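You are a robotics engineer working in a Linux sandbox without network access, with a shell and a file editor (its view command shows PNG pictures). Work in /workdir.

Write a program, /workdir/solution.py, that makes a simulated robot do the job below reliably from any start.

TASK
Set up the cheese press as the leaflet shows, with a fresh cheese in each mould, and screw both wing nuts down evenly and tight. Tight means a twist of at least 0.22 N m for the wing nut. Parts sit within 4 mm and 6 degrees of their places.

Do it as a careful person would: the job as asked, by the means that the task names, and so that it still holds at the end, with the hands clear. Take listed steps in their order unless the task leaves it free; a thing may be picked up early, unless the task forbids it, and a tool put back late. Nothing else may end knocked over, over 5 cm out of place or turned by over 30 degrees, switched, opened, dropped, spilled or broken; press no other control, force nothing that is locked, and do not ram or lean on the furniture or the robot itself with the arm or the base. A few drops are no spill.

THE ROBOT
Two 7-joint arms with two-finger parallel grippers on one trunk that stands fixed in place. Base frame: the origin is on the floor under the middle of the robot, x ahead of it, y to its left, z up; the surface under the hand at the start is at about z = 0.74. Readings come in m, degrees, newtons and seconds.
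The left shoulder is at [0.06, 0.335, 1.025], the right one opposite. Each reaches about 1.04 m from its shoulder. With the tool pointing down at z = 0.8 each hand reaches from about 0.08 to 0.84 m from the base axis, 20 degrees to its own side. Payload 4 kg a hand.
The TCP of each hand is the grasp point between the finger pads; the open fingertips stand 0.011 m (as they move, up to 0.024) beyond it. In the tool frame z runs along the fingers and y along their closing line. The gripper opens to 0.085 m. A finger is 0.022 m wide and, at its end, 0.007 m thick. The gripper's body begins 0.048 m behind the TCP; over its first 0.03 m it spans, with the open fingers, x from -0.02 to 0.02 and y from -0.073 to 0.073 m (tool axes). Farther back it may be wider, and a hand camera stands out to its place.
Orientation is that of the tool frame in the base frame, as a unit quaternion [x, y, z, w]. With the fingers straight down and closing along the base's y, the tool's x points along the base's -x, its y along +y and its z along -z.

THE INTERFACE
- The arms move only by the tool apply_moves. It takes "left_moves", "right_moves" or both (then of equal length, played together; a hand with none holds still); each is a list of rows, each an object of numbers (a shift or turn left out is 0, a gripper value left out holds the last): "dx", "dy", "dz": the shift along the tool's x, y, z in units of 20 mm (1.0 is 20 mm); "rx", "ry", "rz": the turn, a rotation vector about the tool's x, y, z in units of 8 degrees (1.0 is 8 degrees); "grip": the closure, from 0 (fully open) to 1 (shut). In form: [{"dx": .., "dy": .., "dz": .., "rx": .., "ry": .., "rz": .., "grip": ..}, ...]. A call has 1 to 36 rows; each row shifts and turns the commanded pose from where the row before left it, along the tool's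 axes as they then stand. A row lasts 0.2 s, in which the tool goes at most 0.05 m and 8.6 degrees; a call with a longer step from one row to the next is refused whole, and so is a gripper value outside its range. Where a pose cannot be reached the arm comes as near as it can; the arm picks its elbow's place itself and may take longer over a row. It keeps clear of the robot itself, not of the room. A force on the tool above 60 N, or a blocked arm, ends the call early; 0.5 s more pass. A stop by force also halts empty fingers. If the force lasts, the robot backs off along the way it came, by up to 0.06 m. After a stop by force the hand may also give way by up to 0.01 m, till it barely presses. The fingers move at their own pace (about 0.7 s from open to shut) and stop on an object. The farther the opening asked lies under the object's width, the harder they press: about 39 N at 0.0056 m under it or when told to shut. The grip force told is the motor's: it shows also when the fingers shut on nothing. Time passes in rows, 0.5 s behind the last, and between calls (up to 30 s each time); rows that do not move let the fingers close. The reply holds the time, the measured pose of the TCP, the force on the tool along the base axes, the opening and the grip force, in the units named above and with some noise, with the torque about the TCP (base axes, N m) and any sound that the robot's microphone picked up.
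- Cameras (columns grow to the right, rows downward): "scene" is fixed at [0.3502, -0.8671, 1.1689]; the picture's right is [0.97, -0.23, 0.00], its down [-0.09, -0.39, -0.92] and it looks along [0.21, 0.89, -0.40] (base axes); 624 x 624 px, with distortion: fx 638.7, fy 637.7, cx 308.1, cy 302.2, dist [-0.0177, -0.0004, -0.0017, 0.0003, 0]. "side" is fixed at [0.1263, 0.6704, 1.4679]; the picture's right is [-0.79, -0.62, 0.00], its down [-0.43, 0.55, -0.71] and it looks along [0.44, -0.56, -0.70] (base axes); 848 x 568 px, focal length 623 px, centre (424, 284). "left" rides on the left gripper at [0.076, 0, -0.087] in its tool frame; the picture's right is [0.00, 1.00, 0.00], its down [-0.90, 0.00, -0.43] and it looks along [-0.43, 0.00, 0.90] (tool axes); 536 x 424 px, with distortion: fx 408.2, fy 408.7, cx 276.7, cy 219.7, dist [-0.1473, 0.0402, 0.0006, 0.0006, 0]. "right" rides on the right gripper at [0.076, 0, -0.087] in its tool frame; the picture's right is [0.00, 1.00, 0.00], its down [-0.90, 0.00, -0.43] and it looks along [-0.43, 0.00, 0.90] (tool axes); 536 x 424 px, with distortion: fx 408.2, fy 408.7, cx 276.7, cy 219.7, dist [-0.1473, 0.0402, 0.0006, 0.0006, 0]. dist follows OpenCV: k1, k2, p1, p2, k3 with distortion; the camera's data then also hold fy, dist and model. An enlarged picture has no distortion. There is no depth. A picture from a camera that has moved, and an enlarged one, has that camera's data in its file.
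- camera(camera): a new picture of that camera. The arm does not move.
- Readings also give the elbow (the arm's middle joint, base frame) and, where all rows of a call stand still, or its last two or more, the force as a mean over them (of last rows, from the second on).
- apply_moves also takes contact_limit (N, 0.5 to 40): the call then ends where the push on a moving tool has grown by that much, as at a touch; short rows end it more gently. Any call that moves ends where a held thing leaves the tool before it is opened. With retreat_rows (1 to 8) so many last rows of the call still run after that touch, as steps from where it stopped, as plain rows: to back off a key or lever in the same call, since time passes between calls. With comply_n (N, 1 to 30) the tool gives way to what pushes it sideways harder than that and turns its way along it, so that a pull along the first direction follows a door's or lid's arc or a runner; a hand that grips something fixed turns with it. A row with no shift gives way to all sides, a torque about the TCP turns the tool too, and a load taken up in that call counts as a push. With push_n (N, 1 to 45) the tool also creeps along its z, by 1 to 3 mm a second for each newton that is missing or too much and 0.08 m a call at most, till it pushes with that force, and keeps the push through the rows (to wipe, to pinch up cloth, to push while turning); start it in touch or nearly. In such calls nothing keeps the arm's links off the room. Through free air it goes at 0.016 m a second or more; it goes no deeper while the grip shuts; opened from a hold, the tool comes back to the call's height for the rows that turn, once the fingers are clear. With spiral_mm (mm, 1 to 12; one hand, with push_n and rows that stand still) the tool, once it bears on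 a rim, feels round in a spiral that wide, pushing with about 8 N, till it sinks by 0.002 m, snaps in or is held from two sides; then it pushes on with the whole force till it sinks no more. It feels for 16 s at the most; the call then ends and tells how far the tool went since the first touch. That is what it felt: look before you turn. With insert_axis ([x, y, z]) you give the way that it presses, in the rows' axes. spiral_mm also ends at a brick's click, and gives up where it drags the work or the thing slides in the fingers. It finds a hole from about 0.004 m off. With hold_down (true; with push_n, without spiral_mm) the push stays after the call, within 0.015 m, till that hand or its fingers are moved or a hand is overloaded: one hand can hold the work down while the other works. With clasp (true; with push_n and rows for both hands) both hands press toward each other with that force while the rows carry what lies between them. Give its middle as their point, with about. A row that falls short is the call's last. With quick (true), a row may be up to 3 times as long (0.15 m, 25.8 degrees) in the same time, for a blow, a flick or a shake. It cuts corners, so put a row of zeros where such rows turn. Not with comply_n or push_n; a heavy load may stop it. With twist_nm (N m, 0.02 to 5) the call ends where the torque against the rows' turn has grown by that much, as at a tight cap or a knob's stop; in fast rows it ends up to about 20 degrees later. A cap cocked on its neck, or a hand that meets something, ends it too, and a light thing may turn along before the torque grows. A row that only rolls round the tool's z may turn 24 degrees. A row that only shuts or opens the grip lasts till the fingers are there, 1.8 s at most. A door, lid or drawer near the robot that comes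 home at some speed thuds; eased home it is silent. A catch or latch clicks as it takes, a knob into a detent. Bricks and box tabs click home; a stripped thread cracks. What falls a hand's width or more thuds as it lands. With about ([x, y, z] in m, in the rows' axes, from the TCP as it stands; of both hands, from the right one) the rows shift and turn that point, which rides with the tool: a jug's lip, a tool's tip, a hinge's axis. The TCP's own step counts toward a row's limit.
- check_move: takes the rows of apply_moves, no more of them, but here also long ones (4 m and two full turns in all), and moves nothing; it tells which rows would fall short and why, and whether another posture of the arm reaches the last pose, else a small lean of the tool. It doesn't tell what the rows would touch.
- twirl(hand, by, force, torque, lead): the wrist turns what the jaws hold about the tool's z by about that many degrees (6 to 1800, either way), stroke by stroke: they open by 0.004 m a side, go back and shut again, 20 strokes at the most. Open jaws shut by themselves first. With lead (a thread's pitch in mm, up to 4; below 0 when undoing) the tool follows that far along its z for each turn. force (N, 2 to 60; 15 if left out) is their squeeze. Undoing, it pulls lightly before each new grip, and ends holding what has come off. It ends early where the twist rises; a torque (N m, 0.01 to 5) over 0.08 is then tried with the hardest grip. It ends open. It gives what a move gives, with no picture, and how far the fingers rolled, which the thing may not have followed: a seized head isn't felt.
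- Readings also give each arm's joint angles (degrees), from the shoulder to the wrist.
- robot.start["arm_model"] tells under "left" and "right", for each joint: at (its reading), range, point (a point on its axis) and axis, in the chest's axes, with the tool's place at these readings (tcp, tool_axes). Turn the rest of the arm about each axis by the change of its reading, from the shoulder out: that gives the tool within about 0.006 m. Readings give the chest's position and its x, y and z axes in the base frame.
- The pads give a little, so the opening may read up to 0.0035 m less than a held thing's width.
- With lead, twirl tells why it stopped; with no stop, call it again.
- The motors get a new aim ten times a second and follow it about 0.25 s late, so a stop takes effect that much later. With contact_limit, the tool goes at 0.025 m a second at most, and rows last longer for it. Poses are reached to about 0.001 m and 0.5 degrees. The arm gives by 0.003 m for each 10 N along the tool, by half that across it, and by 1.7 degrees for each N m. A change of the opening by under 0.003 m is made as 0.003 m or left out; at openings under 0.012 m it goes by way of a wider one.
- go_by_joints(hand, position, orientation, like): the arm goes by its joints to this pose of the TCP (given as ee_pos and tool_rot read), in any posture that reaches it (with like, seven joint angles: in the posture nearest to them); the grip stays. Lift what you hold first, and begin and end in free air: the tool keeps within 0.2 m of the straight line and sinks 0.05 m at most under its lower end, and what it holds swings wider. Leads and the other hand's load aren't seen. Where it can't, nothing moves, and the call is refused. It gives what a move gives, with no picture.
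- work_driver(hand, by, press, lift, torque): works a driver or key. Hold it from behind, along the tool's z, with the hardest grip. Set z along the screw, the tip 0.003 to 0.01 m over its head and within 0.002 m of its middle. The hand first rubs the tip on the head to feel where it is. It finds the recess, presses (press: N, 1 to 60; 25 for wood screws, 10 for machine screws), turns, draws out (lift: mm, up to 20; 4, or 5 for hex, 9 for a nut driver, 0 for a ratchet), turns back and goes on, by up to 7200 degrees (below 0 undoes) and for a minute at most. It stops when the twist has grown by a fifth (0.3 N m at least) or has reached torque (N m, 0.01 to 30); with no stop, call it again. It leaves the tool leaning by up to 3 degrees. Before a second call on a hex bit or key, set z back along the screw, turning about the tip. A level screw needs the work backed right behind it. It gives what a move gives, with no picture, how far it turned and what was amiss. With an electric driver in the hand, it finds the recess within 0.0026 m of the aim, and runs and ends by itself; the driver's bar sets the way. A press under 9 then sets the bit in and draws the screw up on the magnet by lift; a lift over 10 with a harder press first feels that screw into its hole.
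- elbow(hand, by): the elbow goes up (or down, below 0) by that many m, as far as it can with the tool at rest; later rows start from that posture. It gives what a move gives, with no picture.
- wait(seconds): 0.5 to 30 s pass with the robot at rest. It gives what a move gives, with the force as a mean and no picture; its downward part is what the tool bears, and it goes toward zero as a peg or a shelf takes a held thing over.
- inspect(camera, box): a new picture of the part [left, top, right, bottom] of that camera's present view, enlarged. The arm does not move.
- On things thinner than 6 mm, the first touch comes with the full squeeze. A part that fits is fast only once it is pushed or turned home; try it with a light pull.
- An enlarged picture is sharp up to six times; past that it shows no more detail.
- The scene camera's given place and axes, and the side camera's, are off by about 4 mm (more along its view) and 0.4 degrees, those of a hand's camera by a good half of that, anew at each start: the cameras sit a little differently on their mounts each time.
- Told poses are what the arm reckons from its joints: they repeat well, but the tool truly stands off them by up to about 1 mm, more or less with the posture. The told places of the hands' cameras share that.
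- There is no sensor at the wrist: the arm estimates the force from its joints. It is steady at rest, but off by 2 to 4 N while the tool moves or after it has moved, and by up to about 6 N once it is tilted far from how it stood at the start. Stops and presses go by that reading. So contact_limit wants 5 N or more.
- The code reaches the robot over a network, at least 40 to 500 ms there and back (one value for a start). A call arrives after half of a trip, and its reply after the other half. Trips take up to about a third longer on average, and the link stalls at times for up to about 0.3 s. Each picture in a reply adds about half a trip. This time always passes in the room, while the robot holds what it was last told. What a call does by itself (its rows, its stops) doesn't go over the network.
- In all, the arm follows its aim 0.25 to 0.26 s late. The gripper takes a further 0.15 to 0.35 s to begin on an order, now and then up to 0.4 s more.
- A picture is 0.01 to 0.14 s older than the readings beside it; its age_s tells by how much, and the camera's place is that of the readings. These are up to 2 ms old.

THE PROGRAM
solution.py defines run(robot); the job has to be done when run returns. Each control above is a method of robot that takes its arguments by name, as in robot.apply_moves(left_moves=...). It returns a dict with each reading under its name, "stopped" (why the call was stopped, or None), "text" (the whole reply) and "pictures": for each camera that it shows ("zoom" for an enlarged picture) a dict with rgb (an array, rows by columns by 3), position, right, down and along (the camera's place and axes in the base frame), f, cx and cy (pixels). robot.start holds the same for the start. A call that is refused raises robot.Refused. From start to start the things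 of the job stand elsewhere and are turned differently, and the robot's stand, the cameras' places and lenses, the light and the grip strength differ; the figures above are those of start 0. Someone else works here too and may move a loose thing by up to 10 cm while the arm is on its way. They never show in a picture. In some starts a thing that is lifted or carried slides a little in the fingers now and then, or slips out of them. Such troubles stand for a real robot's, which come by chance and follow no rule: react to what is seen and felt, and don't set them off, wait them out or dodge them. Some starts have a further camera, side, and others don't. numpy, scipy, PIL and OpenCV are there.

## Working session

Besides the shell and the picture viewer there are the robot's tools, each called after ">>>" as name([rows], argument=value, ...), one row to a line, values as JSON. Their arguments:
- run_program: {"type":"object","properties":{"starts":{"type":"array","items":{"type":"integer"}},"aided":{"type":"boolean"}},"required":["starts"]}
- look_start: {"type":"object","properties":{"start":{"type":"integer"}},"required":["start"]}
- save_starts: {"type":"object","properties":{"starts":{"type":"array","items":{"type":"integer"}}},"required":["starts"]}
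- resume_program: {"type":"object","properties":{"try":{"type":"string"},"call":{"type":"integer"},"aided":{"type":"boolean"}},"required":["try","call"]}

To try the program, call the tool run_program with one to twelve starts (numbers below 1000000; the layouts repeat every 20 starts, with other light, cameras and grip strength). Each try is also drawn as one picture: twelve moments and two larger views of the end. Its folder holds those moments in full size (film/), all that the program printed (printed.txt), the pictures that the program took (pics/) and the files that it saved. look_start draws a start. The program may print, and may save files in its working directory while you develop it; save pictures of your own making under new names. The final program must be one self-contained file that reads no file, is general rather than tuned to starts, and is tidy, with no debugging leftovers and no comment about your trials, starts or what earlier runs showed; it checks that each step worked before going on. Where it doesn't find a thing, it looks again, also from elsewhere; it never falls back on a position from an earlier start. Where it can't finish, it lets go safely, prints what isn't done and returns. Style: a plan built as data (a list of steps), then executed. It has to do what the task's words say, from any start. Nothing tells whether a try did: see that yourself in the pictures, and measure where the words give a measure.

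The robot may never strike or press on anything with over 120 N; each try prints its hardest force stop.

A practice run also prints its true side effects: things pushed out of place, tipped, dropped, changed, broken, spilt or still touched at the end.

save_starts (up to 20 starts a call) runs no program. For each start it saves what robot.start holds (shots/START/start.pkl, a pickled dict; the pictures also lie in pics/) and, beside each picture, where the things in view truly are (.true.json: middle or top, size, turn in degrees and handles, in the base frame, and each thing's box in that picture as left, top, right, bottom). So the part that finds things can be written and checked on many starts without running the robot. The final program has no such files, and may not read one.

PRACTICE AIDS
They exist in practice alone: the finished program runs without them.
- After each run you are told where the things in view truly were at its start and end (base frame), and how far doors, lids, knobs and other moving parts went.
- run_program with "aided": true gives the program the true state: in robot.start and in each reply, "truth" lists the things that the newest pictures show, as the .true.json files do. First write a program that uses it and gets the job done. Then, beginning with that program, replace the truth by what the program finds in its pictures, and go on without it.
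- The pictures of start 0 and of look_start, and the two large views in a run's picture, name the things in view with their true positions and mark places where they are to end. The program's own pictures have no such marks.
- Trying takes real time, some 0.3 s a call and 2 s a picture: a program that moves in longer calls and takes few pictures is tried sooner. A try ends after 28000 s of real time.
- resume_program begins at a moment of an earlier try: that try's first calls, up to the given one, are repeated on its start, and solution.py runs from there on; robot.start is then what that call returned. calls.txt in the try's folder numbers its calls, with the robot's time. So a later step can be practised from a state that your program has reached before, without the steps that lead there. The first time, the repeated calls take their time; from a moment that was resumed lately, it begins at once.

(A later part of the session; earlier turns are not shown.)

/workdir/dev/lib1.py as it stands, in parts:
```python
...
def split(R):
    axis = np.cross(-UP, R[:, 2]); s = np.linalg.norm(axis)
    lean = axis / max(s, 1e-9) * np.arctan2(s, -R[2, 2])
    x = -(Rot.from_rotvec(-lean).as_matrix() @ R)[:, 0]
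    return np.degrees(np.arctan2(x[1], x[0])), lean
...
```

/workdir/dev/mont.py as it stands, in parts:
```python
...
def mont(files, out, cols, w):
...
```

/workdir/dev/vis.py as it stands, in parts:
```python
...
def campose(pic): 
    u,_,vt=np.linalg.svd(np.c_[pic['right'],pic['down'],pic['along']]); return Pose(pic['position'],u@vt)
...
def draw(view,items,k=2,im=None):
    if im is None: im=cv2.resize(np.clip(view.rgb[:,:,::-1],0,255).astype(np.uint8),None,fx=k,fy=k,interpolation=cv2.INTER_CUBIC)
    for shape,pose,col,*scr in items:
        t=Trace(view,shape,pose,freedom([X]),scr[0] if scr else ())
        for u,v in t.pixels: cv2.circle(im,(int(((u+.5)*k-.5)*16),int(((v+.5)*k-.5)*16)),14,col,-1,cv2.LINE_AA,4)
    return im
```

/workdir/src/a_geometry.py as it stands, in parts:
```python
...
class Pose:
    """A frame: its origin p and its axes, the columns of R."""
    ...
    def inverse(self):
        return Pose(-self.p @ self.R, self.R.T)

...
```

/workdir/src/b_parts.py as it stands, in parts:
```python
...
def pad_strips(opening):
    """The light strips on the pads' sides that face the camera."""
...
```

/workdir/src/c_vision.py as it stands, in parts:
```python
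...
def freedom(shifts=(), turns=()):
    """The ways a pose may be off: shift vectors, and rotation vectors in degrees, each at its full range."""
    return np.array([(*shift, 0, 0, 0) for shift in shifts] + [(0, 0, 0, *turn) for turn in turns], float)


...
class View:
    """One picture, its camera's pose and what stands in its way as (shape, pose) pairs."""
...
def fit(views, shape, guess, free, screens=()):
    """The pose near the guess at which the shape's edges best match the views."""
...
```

View /tmp/a.png

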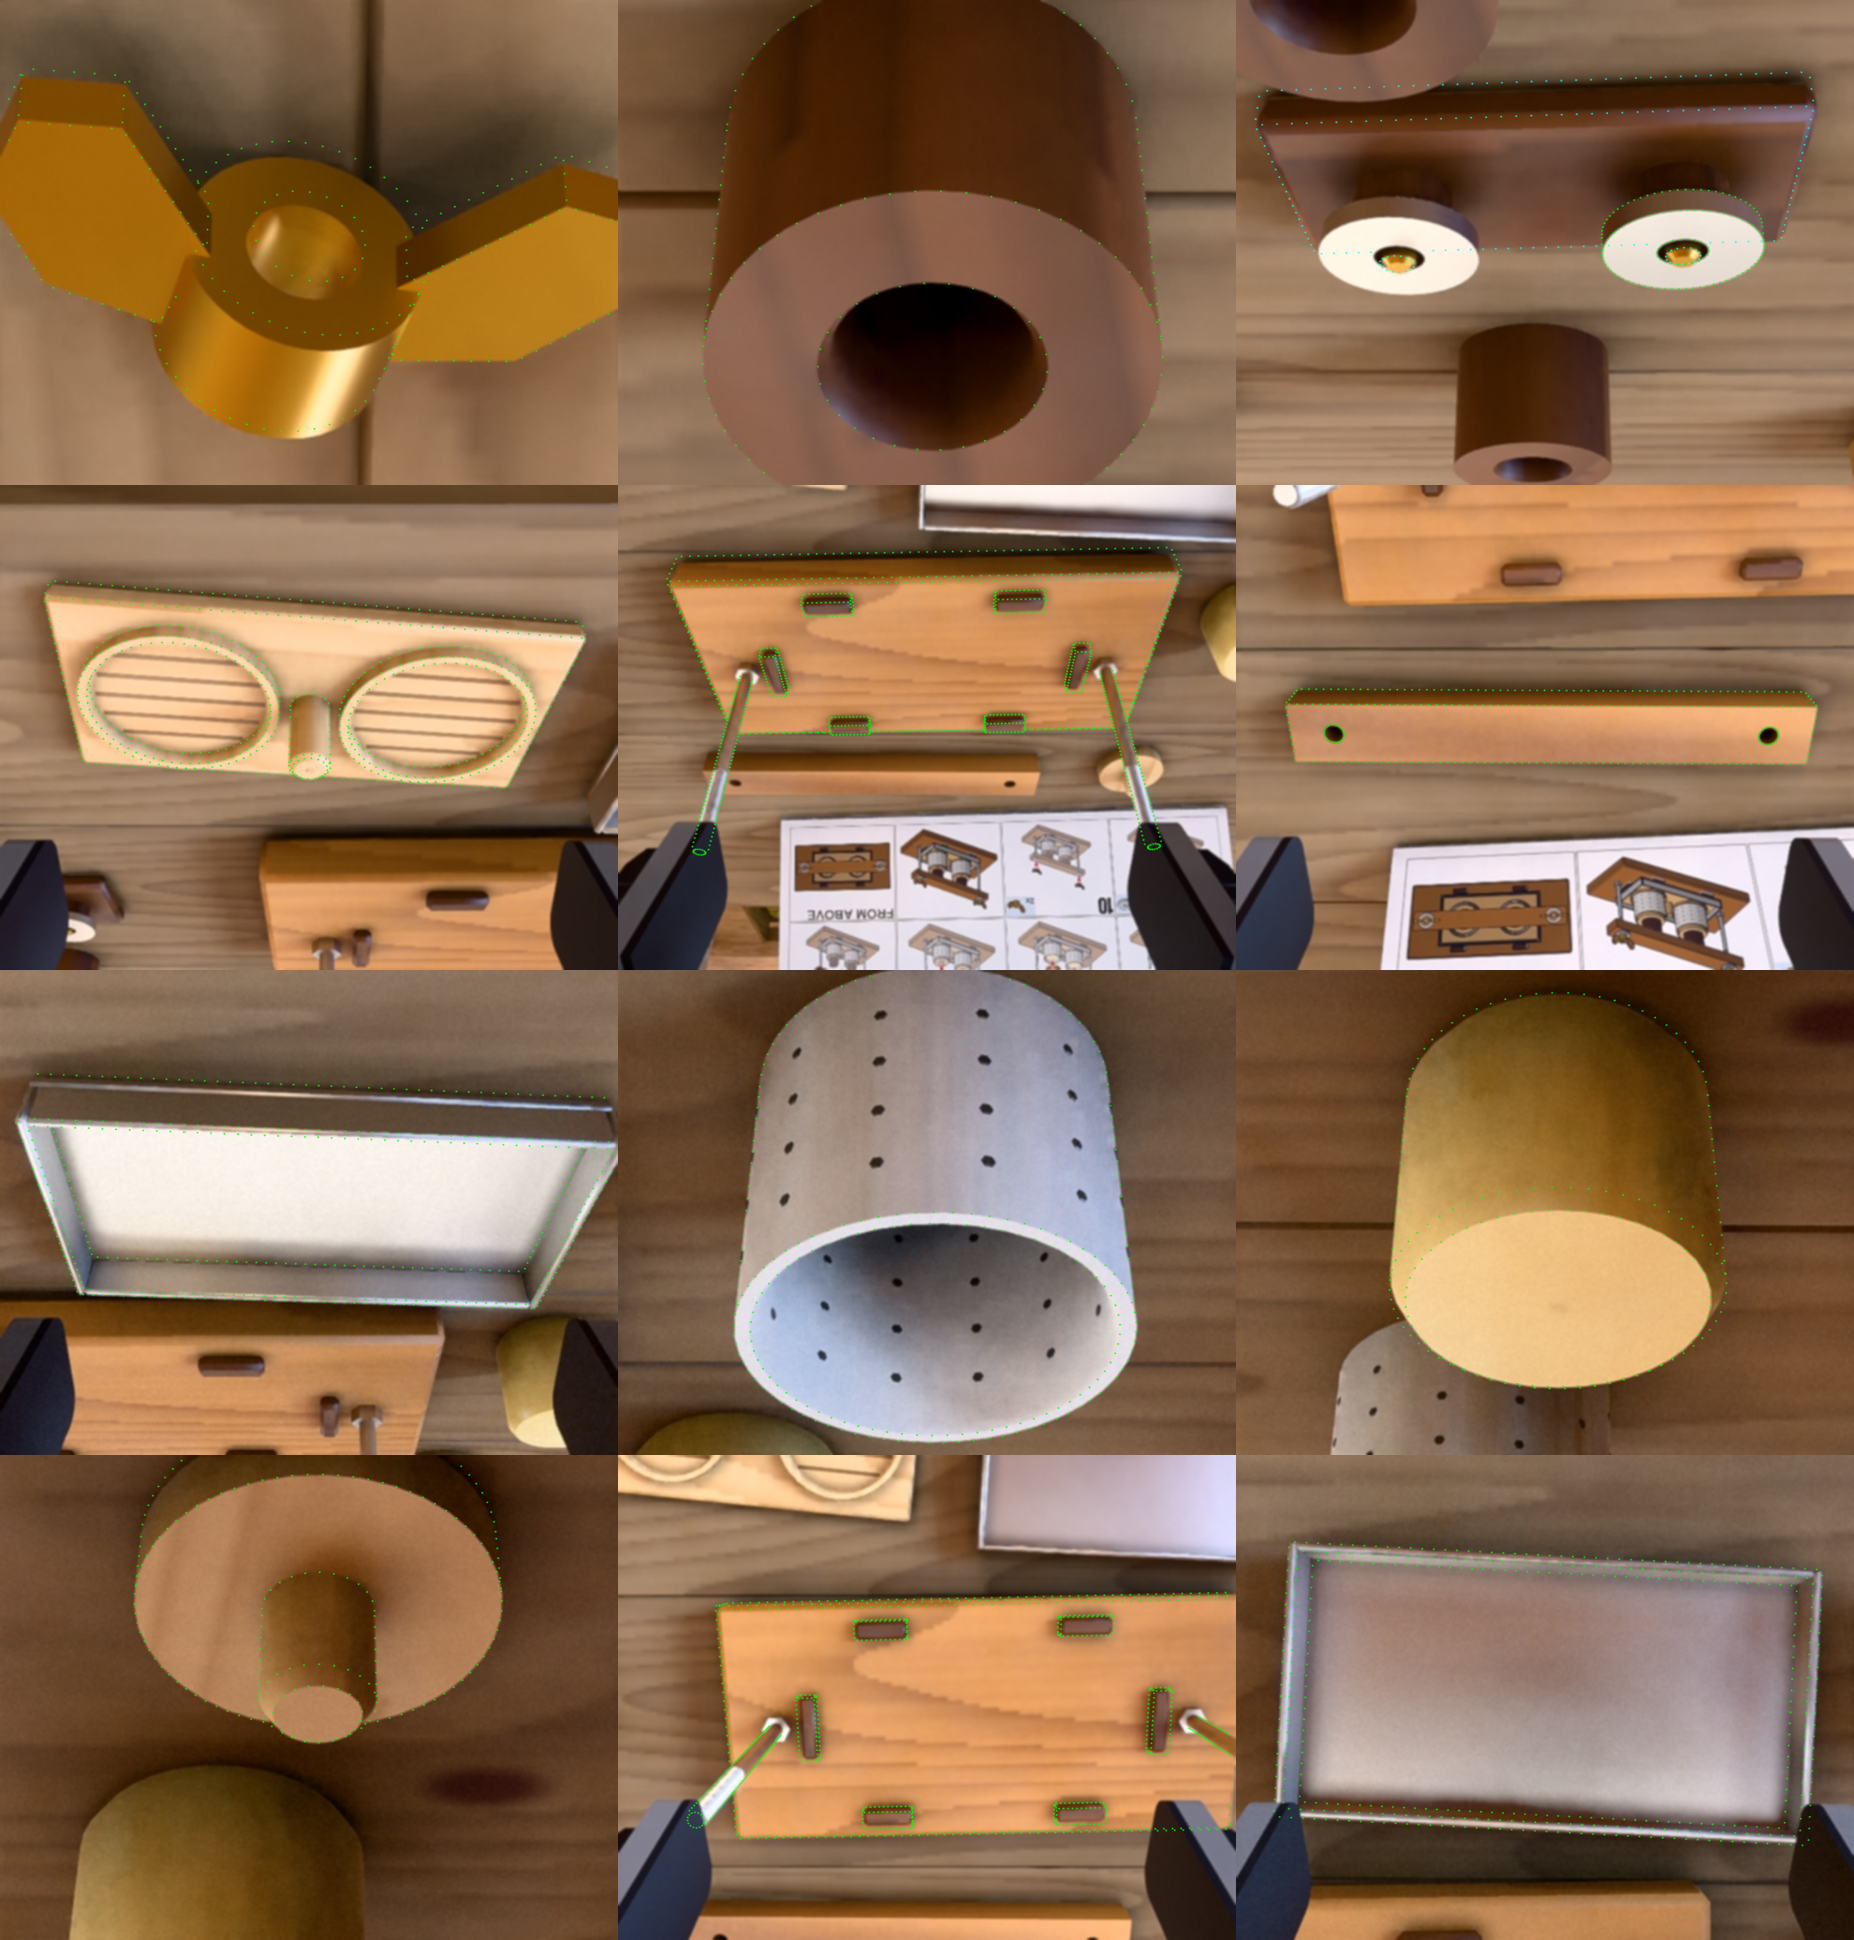

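```bash
cd /workdir; cat >> dev/vis.py <<'E'
def toolpose(e): return Pose(e['p'],e['R'])
def calibrate(entries,rot=False):
    told=toolpose(entries[0]).inverse()@campose(entries[0]['pic']); out=[]
    for e in entries:
        v=View(e['pic'],told); f=fit([v],pad_strips(e['w']),Pose(),freedom([.008*X,.008*Y,.008*Z],[.3*told.R[:,2]] if rot else [])); out.append((f,v))
    return told,out
E
cat > dev/t2.py <<'E'
exec(open('dev/vis.py').read())
ims=[]
for f in sorted(glob.glob('runs/010_start*/log.pkl')):
    log,truth=pickle.load(open(f,'rb')); s=f.split('/')[1][9:]
    for h in('left','right'):
        E=[e for e in log if e['hand']==h and e['tag']=='fingers']+[e for e in log if e['hand']==h and e['tag']=='survey'][:2]
        told,out=calibrate(E[1:])
        print(s,h[0],*['%s %.2f|'%(told.R.T@f.pose.p*1000,f.quality) for f,v in out])
        if len(ims)<4: ims+=[draw(v,[(pad_strips(e['w']),f.pose,(0,255,0))]) for (f,v),e in list(zip(out,E[1:]))[1:3]]
mont(ims,'/tmp/a.png',2,900)
E
python3 dev/t2.py
```

```text
0 l [ 0.76  0.46 -0.35] 0.75| [ 0.75  0.48 -0.04] 0.79| [0.58 0.64 0.03] 0.78| [ 0.59  0.8  -0.2 ] 0.80|
0 r [0.48 0.74 3.68] 0.80| [0.48 2.37 0.37] 0.83| [0.36 0.97 3.93] 0.86| [0.38 1.   3.94] 0.84|
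1 l [ 0.8   1.37 -2.52] 0.77| [ 0.84  1.38 -1.23] 0.80| [ 0.91 -0.1   1.61] 0.78| [0.93 0.09 1.25] 0.81|
1 r [-2.81  1.9  -4.66] 0.76| [-2.86  1.95 -3.85] 0.84| [-2.78  1.95 -3.71] 0.81| [-2.8   0.58 -0.83] 0.81|
10 l [-1.35 -0.64 -0.44] 0.76| [-1.36 -0.64 -0.18] 0.84| [-1.31 -1.99  3.1 ] 0.79| [-1.29 -0.89  0.87] 0.75|
10 r [ 0.47  0.62 -5.06] 0.78| [ 0.49  0.64 -4.8 ] 0.85| [ 0.45 -0.82 -1.04] 0.82| [ 0.45 -0.85 -1.06] 0.85|
12 l [ 2.28  3.51 -4.05] 0.76| [ 2.32  3.55 -3.72] 0.81| [ 2.25  3.53 -3.43] 0.84| [ 2.25  3.55 -3.43] 0.86|
12 r [-0.06  1.82 -4.3 ] 0.74| [-0.07  1.85 -4.2 ] 0.87| [-0.19  1.8  -3.42] 0.85| [-0.2   1.85 -3.49] 0.86|
13 l [-0.25  0.79  0.15] 0.77| [-0.24  0.81 -0.47] 0.80| [-0.28  0.82 -0.15] 0.81| [-0.29  0.93 -0.27] 0.83|
13 r [-0.07 -2.09  4.15] 0.80| [-0.05 -0.6   1.16] 0.84| [-0.05 -0.66  1.84] 0.73| [-0.05 -1.69  4.19] 0.76|
16 l [-0.18 -1.25 -7.59] 0.76| [-0.18 -1.28 -7.5 ] 0.89| [-0.28 -2.71 -4.05] 0.84| [-0.27 -1.19 -7.21] 0.83|
16 r [-1.1  -0.52 -1.27] 0.74| [-1.13 -0.45 -1.38] 0.81| [-1.22 -0.37 -0.96] 0.83| [-1.21 -1.9   2.18] 0.85|
18 l [ 1.18  1.42 -3.74] 0.77| [ 1.22  1.43 -3.33] 0.85| [ 1.23  1.28 -3.22] 0.77| [ 1.21  1.39 -3.24] 0.75|
18 r [-1.89  1.08 -2.92] 0.77| [-1.92  2.65 -6.46] 0.88| [-1.92  2.65 -5.87] 0.85| [-1.91  2.68 -5.86] 0.85|
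19 l [-0.17  0.9  -8.65] 0.77| [-0.18  0.87 -9.47] 0.88| [-0.31  0.91 -8.83] 0.84| [-0.3  -0.51 -5.82] 0.86|
19 r [-0.45  2.34 -1.52] 0.76| [-0.45  2.34 -2.22] 0.85| [-0.57  2.31 -1.46] 0.83| [-0.58  2.22 -1.3 ] 0.85|
3 l [ 0.27  1.86 -4.95] 0.75| [ 0.26  1.99 -3.95] 0.82| [ 0.18  1.87 -3.77] 0.87| [ 0.18  1.92 -3.81] 0.83|
3 r [ 1.62  0.87 -6.53] 0.77| [ 1.64  0.96 -5.18] 0.85| [ 1.47  0.99 -5.14] 0.79| [ 1.49  1.09 -5.2 ] 0.83|
4 l [-3.27  2.29 -5.92] 0.77| [-3.33  2.29 -6.02] 0.86| [-3.39  2.25 -5.74] 0.84| [-3.39  0.83 -2.74] 0.87|
4 r [-1.19 -2.46  2.2 ] 0.75| [-1.21 -0.79 -1.19] 0.83| [-1.28 -0.78 -1.  ] 0.83| [-1.29 -2.26  2.11] 0.83|
6 l [-0.02  1.53 -5.82] 0.76| [-0.02  1.6  -6.43] 0.83| [-0.07  1.58 -5.59] 0.81| [-0.07  1.53 -5.53] 0.86|
6 r [ 0.45 -0.7  -5.04] 0.74| [ 0.48 -0.73 -4.65] 0.84| [ 0.43 -0.69 -4.12] 0.83| [ 0.41 -0.73 -4.1 ] 0.84|
7 l [-0.15  2.93 -4.98] 0.74| [-0.12  3.06 -5.75] 0.84| [-0.03  3.07 -5.14] 0.79| [-0.03  1.71 -2.26] 0.76|
7 r [-1.15  3.77  0.14] 0.75| [-1.17  3.81  0.44] 0.81| [-1.33  3.74  1.02] 0.82| [-1.35  3.74  1.1 ] 0.82|
```

View /tmp/a.png

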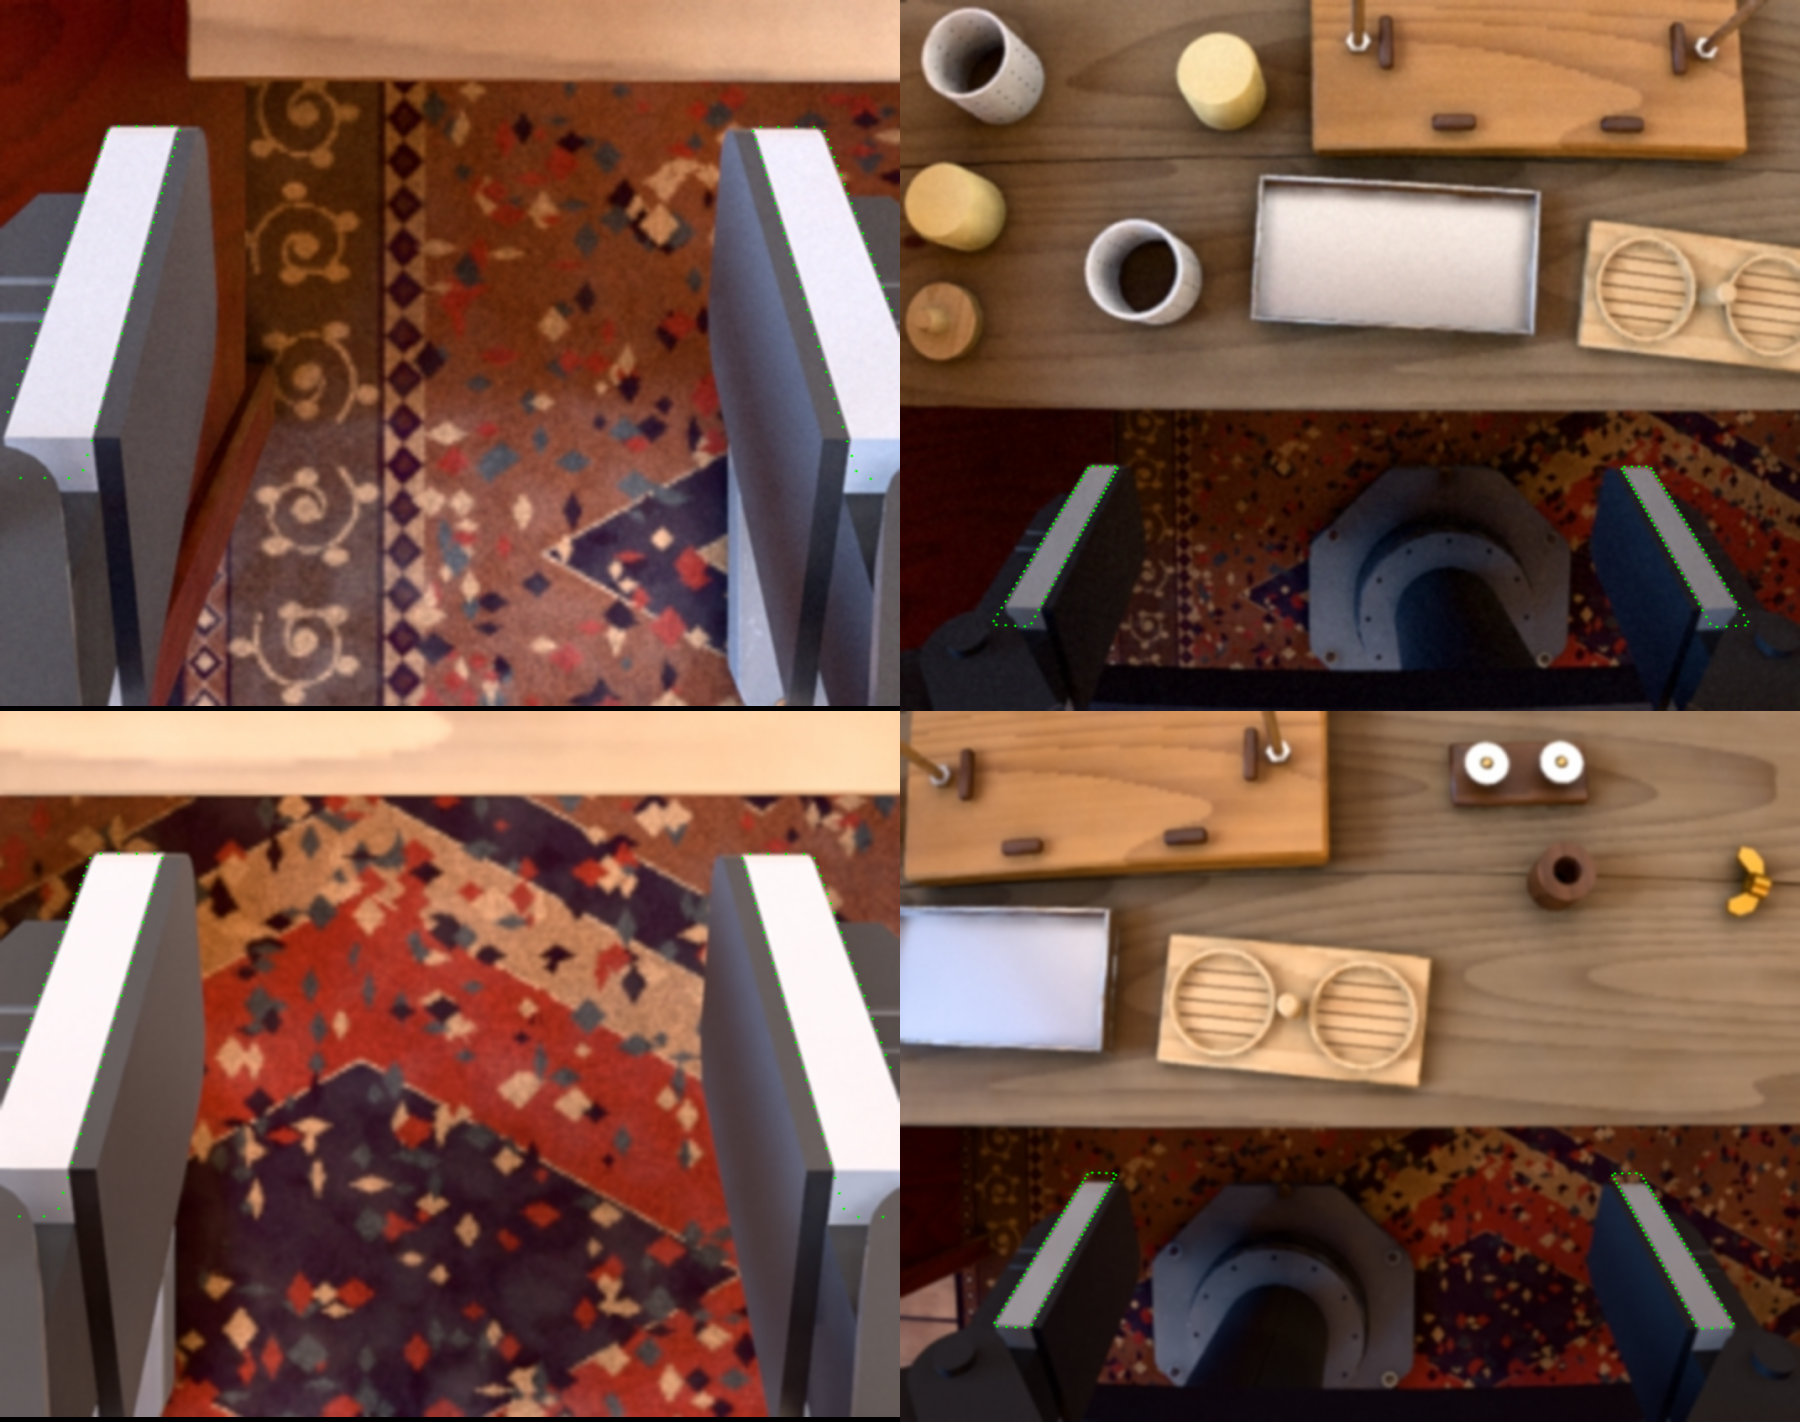

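```bash
cd /workdir && ls src dev && wc -l src/* && cat src/a_geometry.py
```

```text
dev:
c1.py
e1.py
e10.py
e11.py
e12.py
e13.py
e14.py
e15.py
e16.py
e2.py
e3.py
e4.py
e5.py
e6.py
e7.py
e8.py
e9.py
g1.py
g2.py
g3.py
lib0.py
lib1.py
m1.png
m2.png
m3.png
mont.py
ortho.py
t1.py
t2.py
v1.py
v2.py
vis.py

src:
a_geometry.py
b_parts.py
c_vision.py
  221 src/a_geometry.py
  175 src/b_parts.py
  256 src/c_vision.py
  652 total
"""Sets up the cheese press: finds every part with the hand cameras, stacks the parts in the
leaflet's order and screws both wing nuts down in turns until they are tight.

Lengths are in metres and angles in degrees, except in the part models, which are in millimetres.
"""
import itertools
from collections import namedtuple

import cv2
import numpy as np
from scipy.spatial.transform import Rotation

MM = 0.001
TABLE = 0.74
X, Y, Z = np.eye(3)


class Trouble(Exception):
    """A step did not work out; it may be tried again."""


class GiveUp(Exception):
    """The job cannot go on."""


# ------------------------------------------------------------------------------------ geometry

def spin(axis, degrees):
    return cv2.Rodrigues(np.radians(degrees) * np.asarray(axis, float))[0]


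def turn_of(matrix):
    """The rotation vector of a matrix, in degrees."""
    return np.degrees(Rotation.from_matrix(matrix).as_rotvec())


def wrap(angle, period=360.0):
    return (angle + period / 2) % period - period / 2


def bearing(vector):
    return np.degrees(np.arctan2(vector[1], vector[0]))


def norm(vector):
    return np.linalg.norm(vector, axis=-1)


def unit(vector):
    return vector / np.maximum(norm(vector), 1e-12)[..., None]


def level(vector):
    return np.array([vector[0], vector[1], 0.0])


class Pose:
    """A frame: its origin p and its axes, the columns of R."""

    def __init__(self, p=(0, 0, 0), R=np.eye(3)):
        self.p, self.R = np.array(p, float), R

    @staticmethod
    def flat(x, y, z, yaw=0.0):
        return Pose((x, y, z), spin(Z, yaw))

    def __matmul__(self, other):
        return Pose(self(other.p), self.R @ other.R)

    def __call__(self, points):
        return points @ self.R.T + self.p

    def local(self, points):
        return (points - self.p) @ self.R

    def inverse(self):
        return Pose(-self.p @ self.R, self.R.T)

    def shifted(self, shift):
        return Pose(self.p + shift, self.R)

    def turned(self, vector, about=None):
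        """Turned by a rotation vector in degrees, about its origin or another point."""
        R = spin(vector, 1.0)
        about = self.p if about is None else about
        return Pose(about + R @ (self.p - about), R @ self.R)

    @property
    def yaw(self):
        return bearing(self.R[:, 0])

    @property
    def tilt(self):
        return np.degrees(np.arccos(np.clip(self.R[2, 2], -1, 1)))


class Prism:
    """A convex outline drawn out along z."""

    def __init__(self, outline, low, high, pose):
        sides = np.roll(outline, -1, 0) - outline
        normals = unit(np.c_[sides[:, 1], -sides[:, 0]])
        normals *= np.sign(((outline - outline.mean(0)) * normals).sum(1))[:, None]
        self.normals = np.vstack([np.c_[normals, np.zeros(len(normals))], Z, -Z])
        self.offsets = np.r_[(normals * outline).sum(1), high, -low]
        self.pose = pose

    def chord(self, points, eye):
        """The share of each line from a point to the eye that runs inside."""
        points, eye = self.pose.local(points), self.pose.local(eye)
        rate = (eye - points) @ self.normals.T
        rate[np.abs(rate) < 1e-12] = 1e-12
        cut = (self.offsets - points @ self.normals.T) / rate
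        enter = np.where(rate < 0, cut, 0).max(1).clip(0)
        return (np.where(rate > 0, cut, 1).min(1) - enter).clip(0)


class Drum:
    """An upright cylinder, hollow if it has a bore."""

    def __init__(self, centre, radius, low, high, bore):
        self.centre, self.radius, self.low, self.high, self.bore = centre, radius, low, high, bore

    def chord(self, points, eye):
        ray = eye - points
        rise = np.where(np.abs(ray[:, 2]) < 1e-12, 1e-12, ray[:, 2])
        ends = np.sort((np.array([self.low, self.high]) - points[:, 2:]) / rise[:, None], 1).clip(0, 1)
        start, run = points[:, :2] - self.centre, ray[:, :2]
        square = (run ** 2).sum(1) + 1e-16
        middle = -(start * run).sum(1) / square

        def inside(radius):
            half = np.sqrt((middle ** 2 - ((start ** 2).sum(1) - radius ** 2) / square).clip(0))
            return (np.minimum(middle + half, ends[:, 1]) - np.maximum(middle - half, ends[:, 0])).clip(0)

        return inside(self.radius) - inside(self.bore)


def rectangle(length, width, at=(0, 0)):
    return np.array([(-1, -1), (1, -1), (1, 1), (-1, 1)]) * (length / 2, width / 2) + at


class Shape:
    """A model in millimetres: edges to look for, solids that hide edges, and points to keep clear of."""

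    def __init__(self, spacing):
        self.spacing = spacing
        self.edges = np.zeros((0, 7))
        self.skin = np.zeros((0, 3))
        self.walls, self.solids = [], []

    def add_edges(self, points, tangents, weight):
        if weight:
            rows = np.c_[points * MM, np.broadcast_to(tangents, points.shape), np.full(len(points), weight)]
            self.edges = np.vstack([self.edges, rows])

    def line(self, start, end, weight=1.0, pose=Pose()):
        start, end = pose(np.array(start, float)), pose(np.array(end, float))
        count = max(1, round(norm(end - start) / self.spacing))
        self.add_edges(start + (end - start) * ((np.arange(count) + 0.5) / count)[:, None], unit(end - start), weight)
        return self

    def loop(self, outline, z, weight=1.0, pose=Pose()):
        for a, b in zip(outline, np.roll(outline, -1, 0)):
            self.line((*a, z), (*b, z), weight, pose)
        return self

    def ring(self, radius, z, weight=1.0, at=(0, 0)):
        angle = np.linspace(0, 2 * np.pi, max(16, round(2 * np.pi * radius / self.spacing)), endpoint=False)
        c, s = np.cos(angle), np.sin(angle)
        self.add_edges(np.c_[at[0] + radius * c, at[1] + radius * s, z + 0 * c], np.c_[-s, c, 0 * c], weight)
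        return self

    def prism(self, outline, low, high, top=1.0, foot=0.4, pose=Pose()):
        outline = np.array(outline, float)
        self.solids.append(Prism(outline * MM, low * MM, high * MM, Pose(pose.p * MM, pose.R)))
        self.loop(outline, high, top, pose).loop(outline, low, foot, pose)
        for corner in outline:
            self.line((*corner, low), (*corner, high), min(top, foot), pose)
        rim = np.vstack([np.linspace(a, b, int(norm(b - a) / 5) + 1, endpoint=False)
                         for a, b in zip(outline, np.roll(outline, -1, 0))])
        grid = np.mgrid[rim[:, 0].min():rim[:, 0].max():7, rim[:, 1].min():rim[:, 1].max():7].reshape(2, -1).T
        face = [q for q in grid if cv2.pointPolygonTest(outline.astype(np.float32), tuple(q), False) > 0]
        self.add_skin(rim, low, high, face, pose)
        return self

    def drum(self, radius, low, high, top=1.0, foot=0.4, side=0.7, bore=0.0, at=(0, 0)):
        self.solids.append(Drum(np.array(at) * MM, radius * MM, low * MM, high * MM, bore * MM))
        self.ring(radius, high, top, at).ring(radius, low, foot, at)
        if side:
            count = max(1, round((high - low) / self.spacing))
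            heights = low + (high - low) * (np.arange(count) + 0.5) / count
            self.walls.append((np.array(at) * MM, radius * MM, heights * MM, side))
        circles = []
        for r in np.arange(radius, bore, -6):
            angle = np.linspace(0, 2 * np.pi, int(r * 1.4) + 4, endpoint=False)
            circles.append(np.c_[np.cos(angle), np.sin(angle)] * r + at)
        self.add_skin(circles[0], low, high, np.vstack(circles), Pose())
        return self

    def add_skin(self, rim, low, high, face, pose):
        layers = [np.c_[rim, np.full(len(rim), z)] for z in np.linspace(low, high, int((high - low) / 12) + 2)]
        layers.append(np.c_[np.reshape(face, (-1, 2)), np.full(len(face), high)])
        self.skin = np.vstack([self.skin, pose(np.vstack(layers)) * MM])

    def outline(self, eye):
        """Points, tangents and weights of the edges, with the round walls' outlines as seen from eye."""
        rows = [self.edges]
        for centre, radius, heights, weight in self.walls:
            distance = norm(eye[:2] - centre)
            if distance > 1.5 * radius:
                for sign in (-1, 1):
                    angle = np.radians(bearing(eye[:2] - centre)) + sign * np.arccos(radius / distance)
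                    x, y = centre + radius * np.array([np.cos(angle), np.sin(angle)])
                    rows.append(np.array([(x, y, z, 0, 0, 1, weight) for z in heights]))
        rows = np.vstack(rows)
        return rows[:, :3], rows[:, 3:6], rows[:, 6]

    def depth_inside(self, points, eye):
        """How far the line of sight from each point runs through this shape."""
        return sum(solid.chord(points, eye) for solid in self.solids) * norm(eye - points)
```

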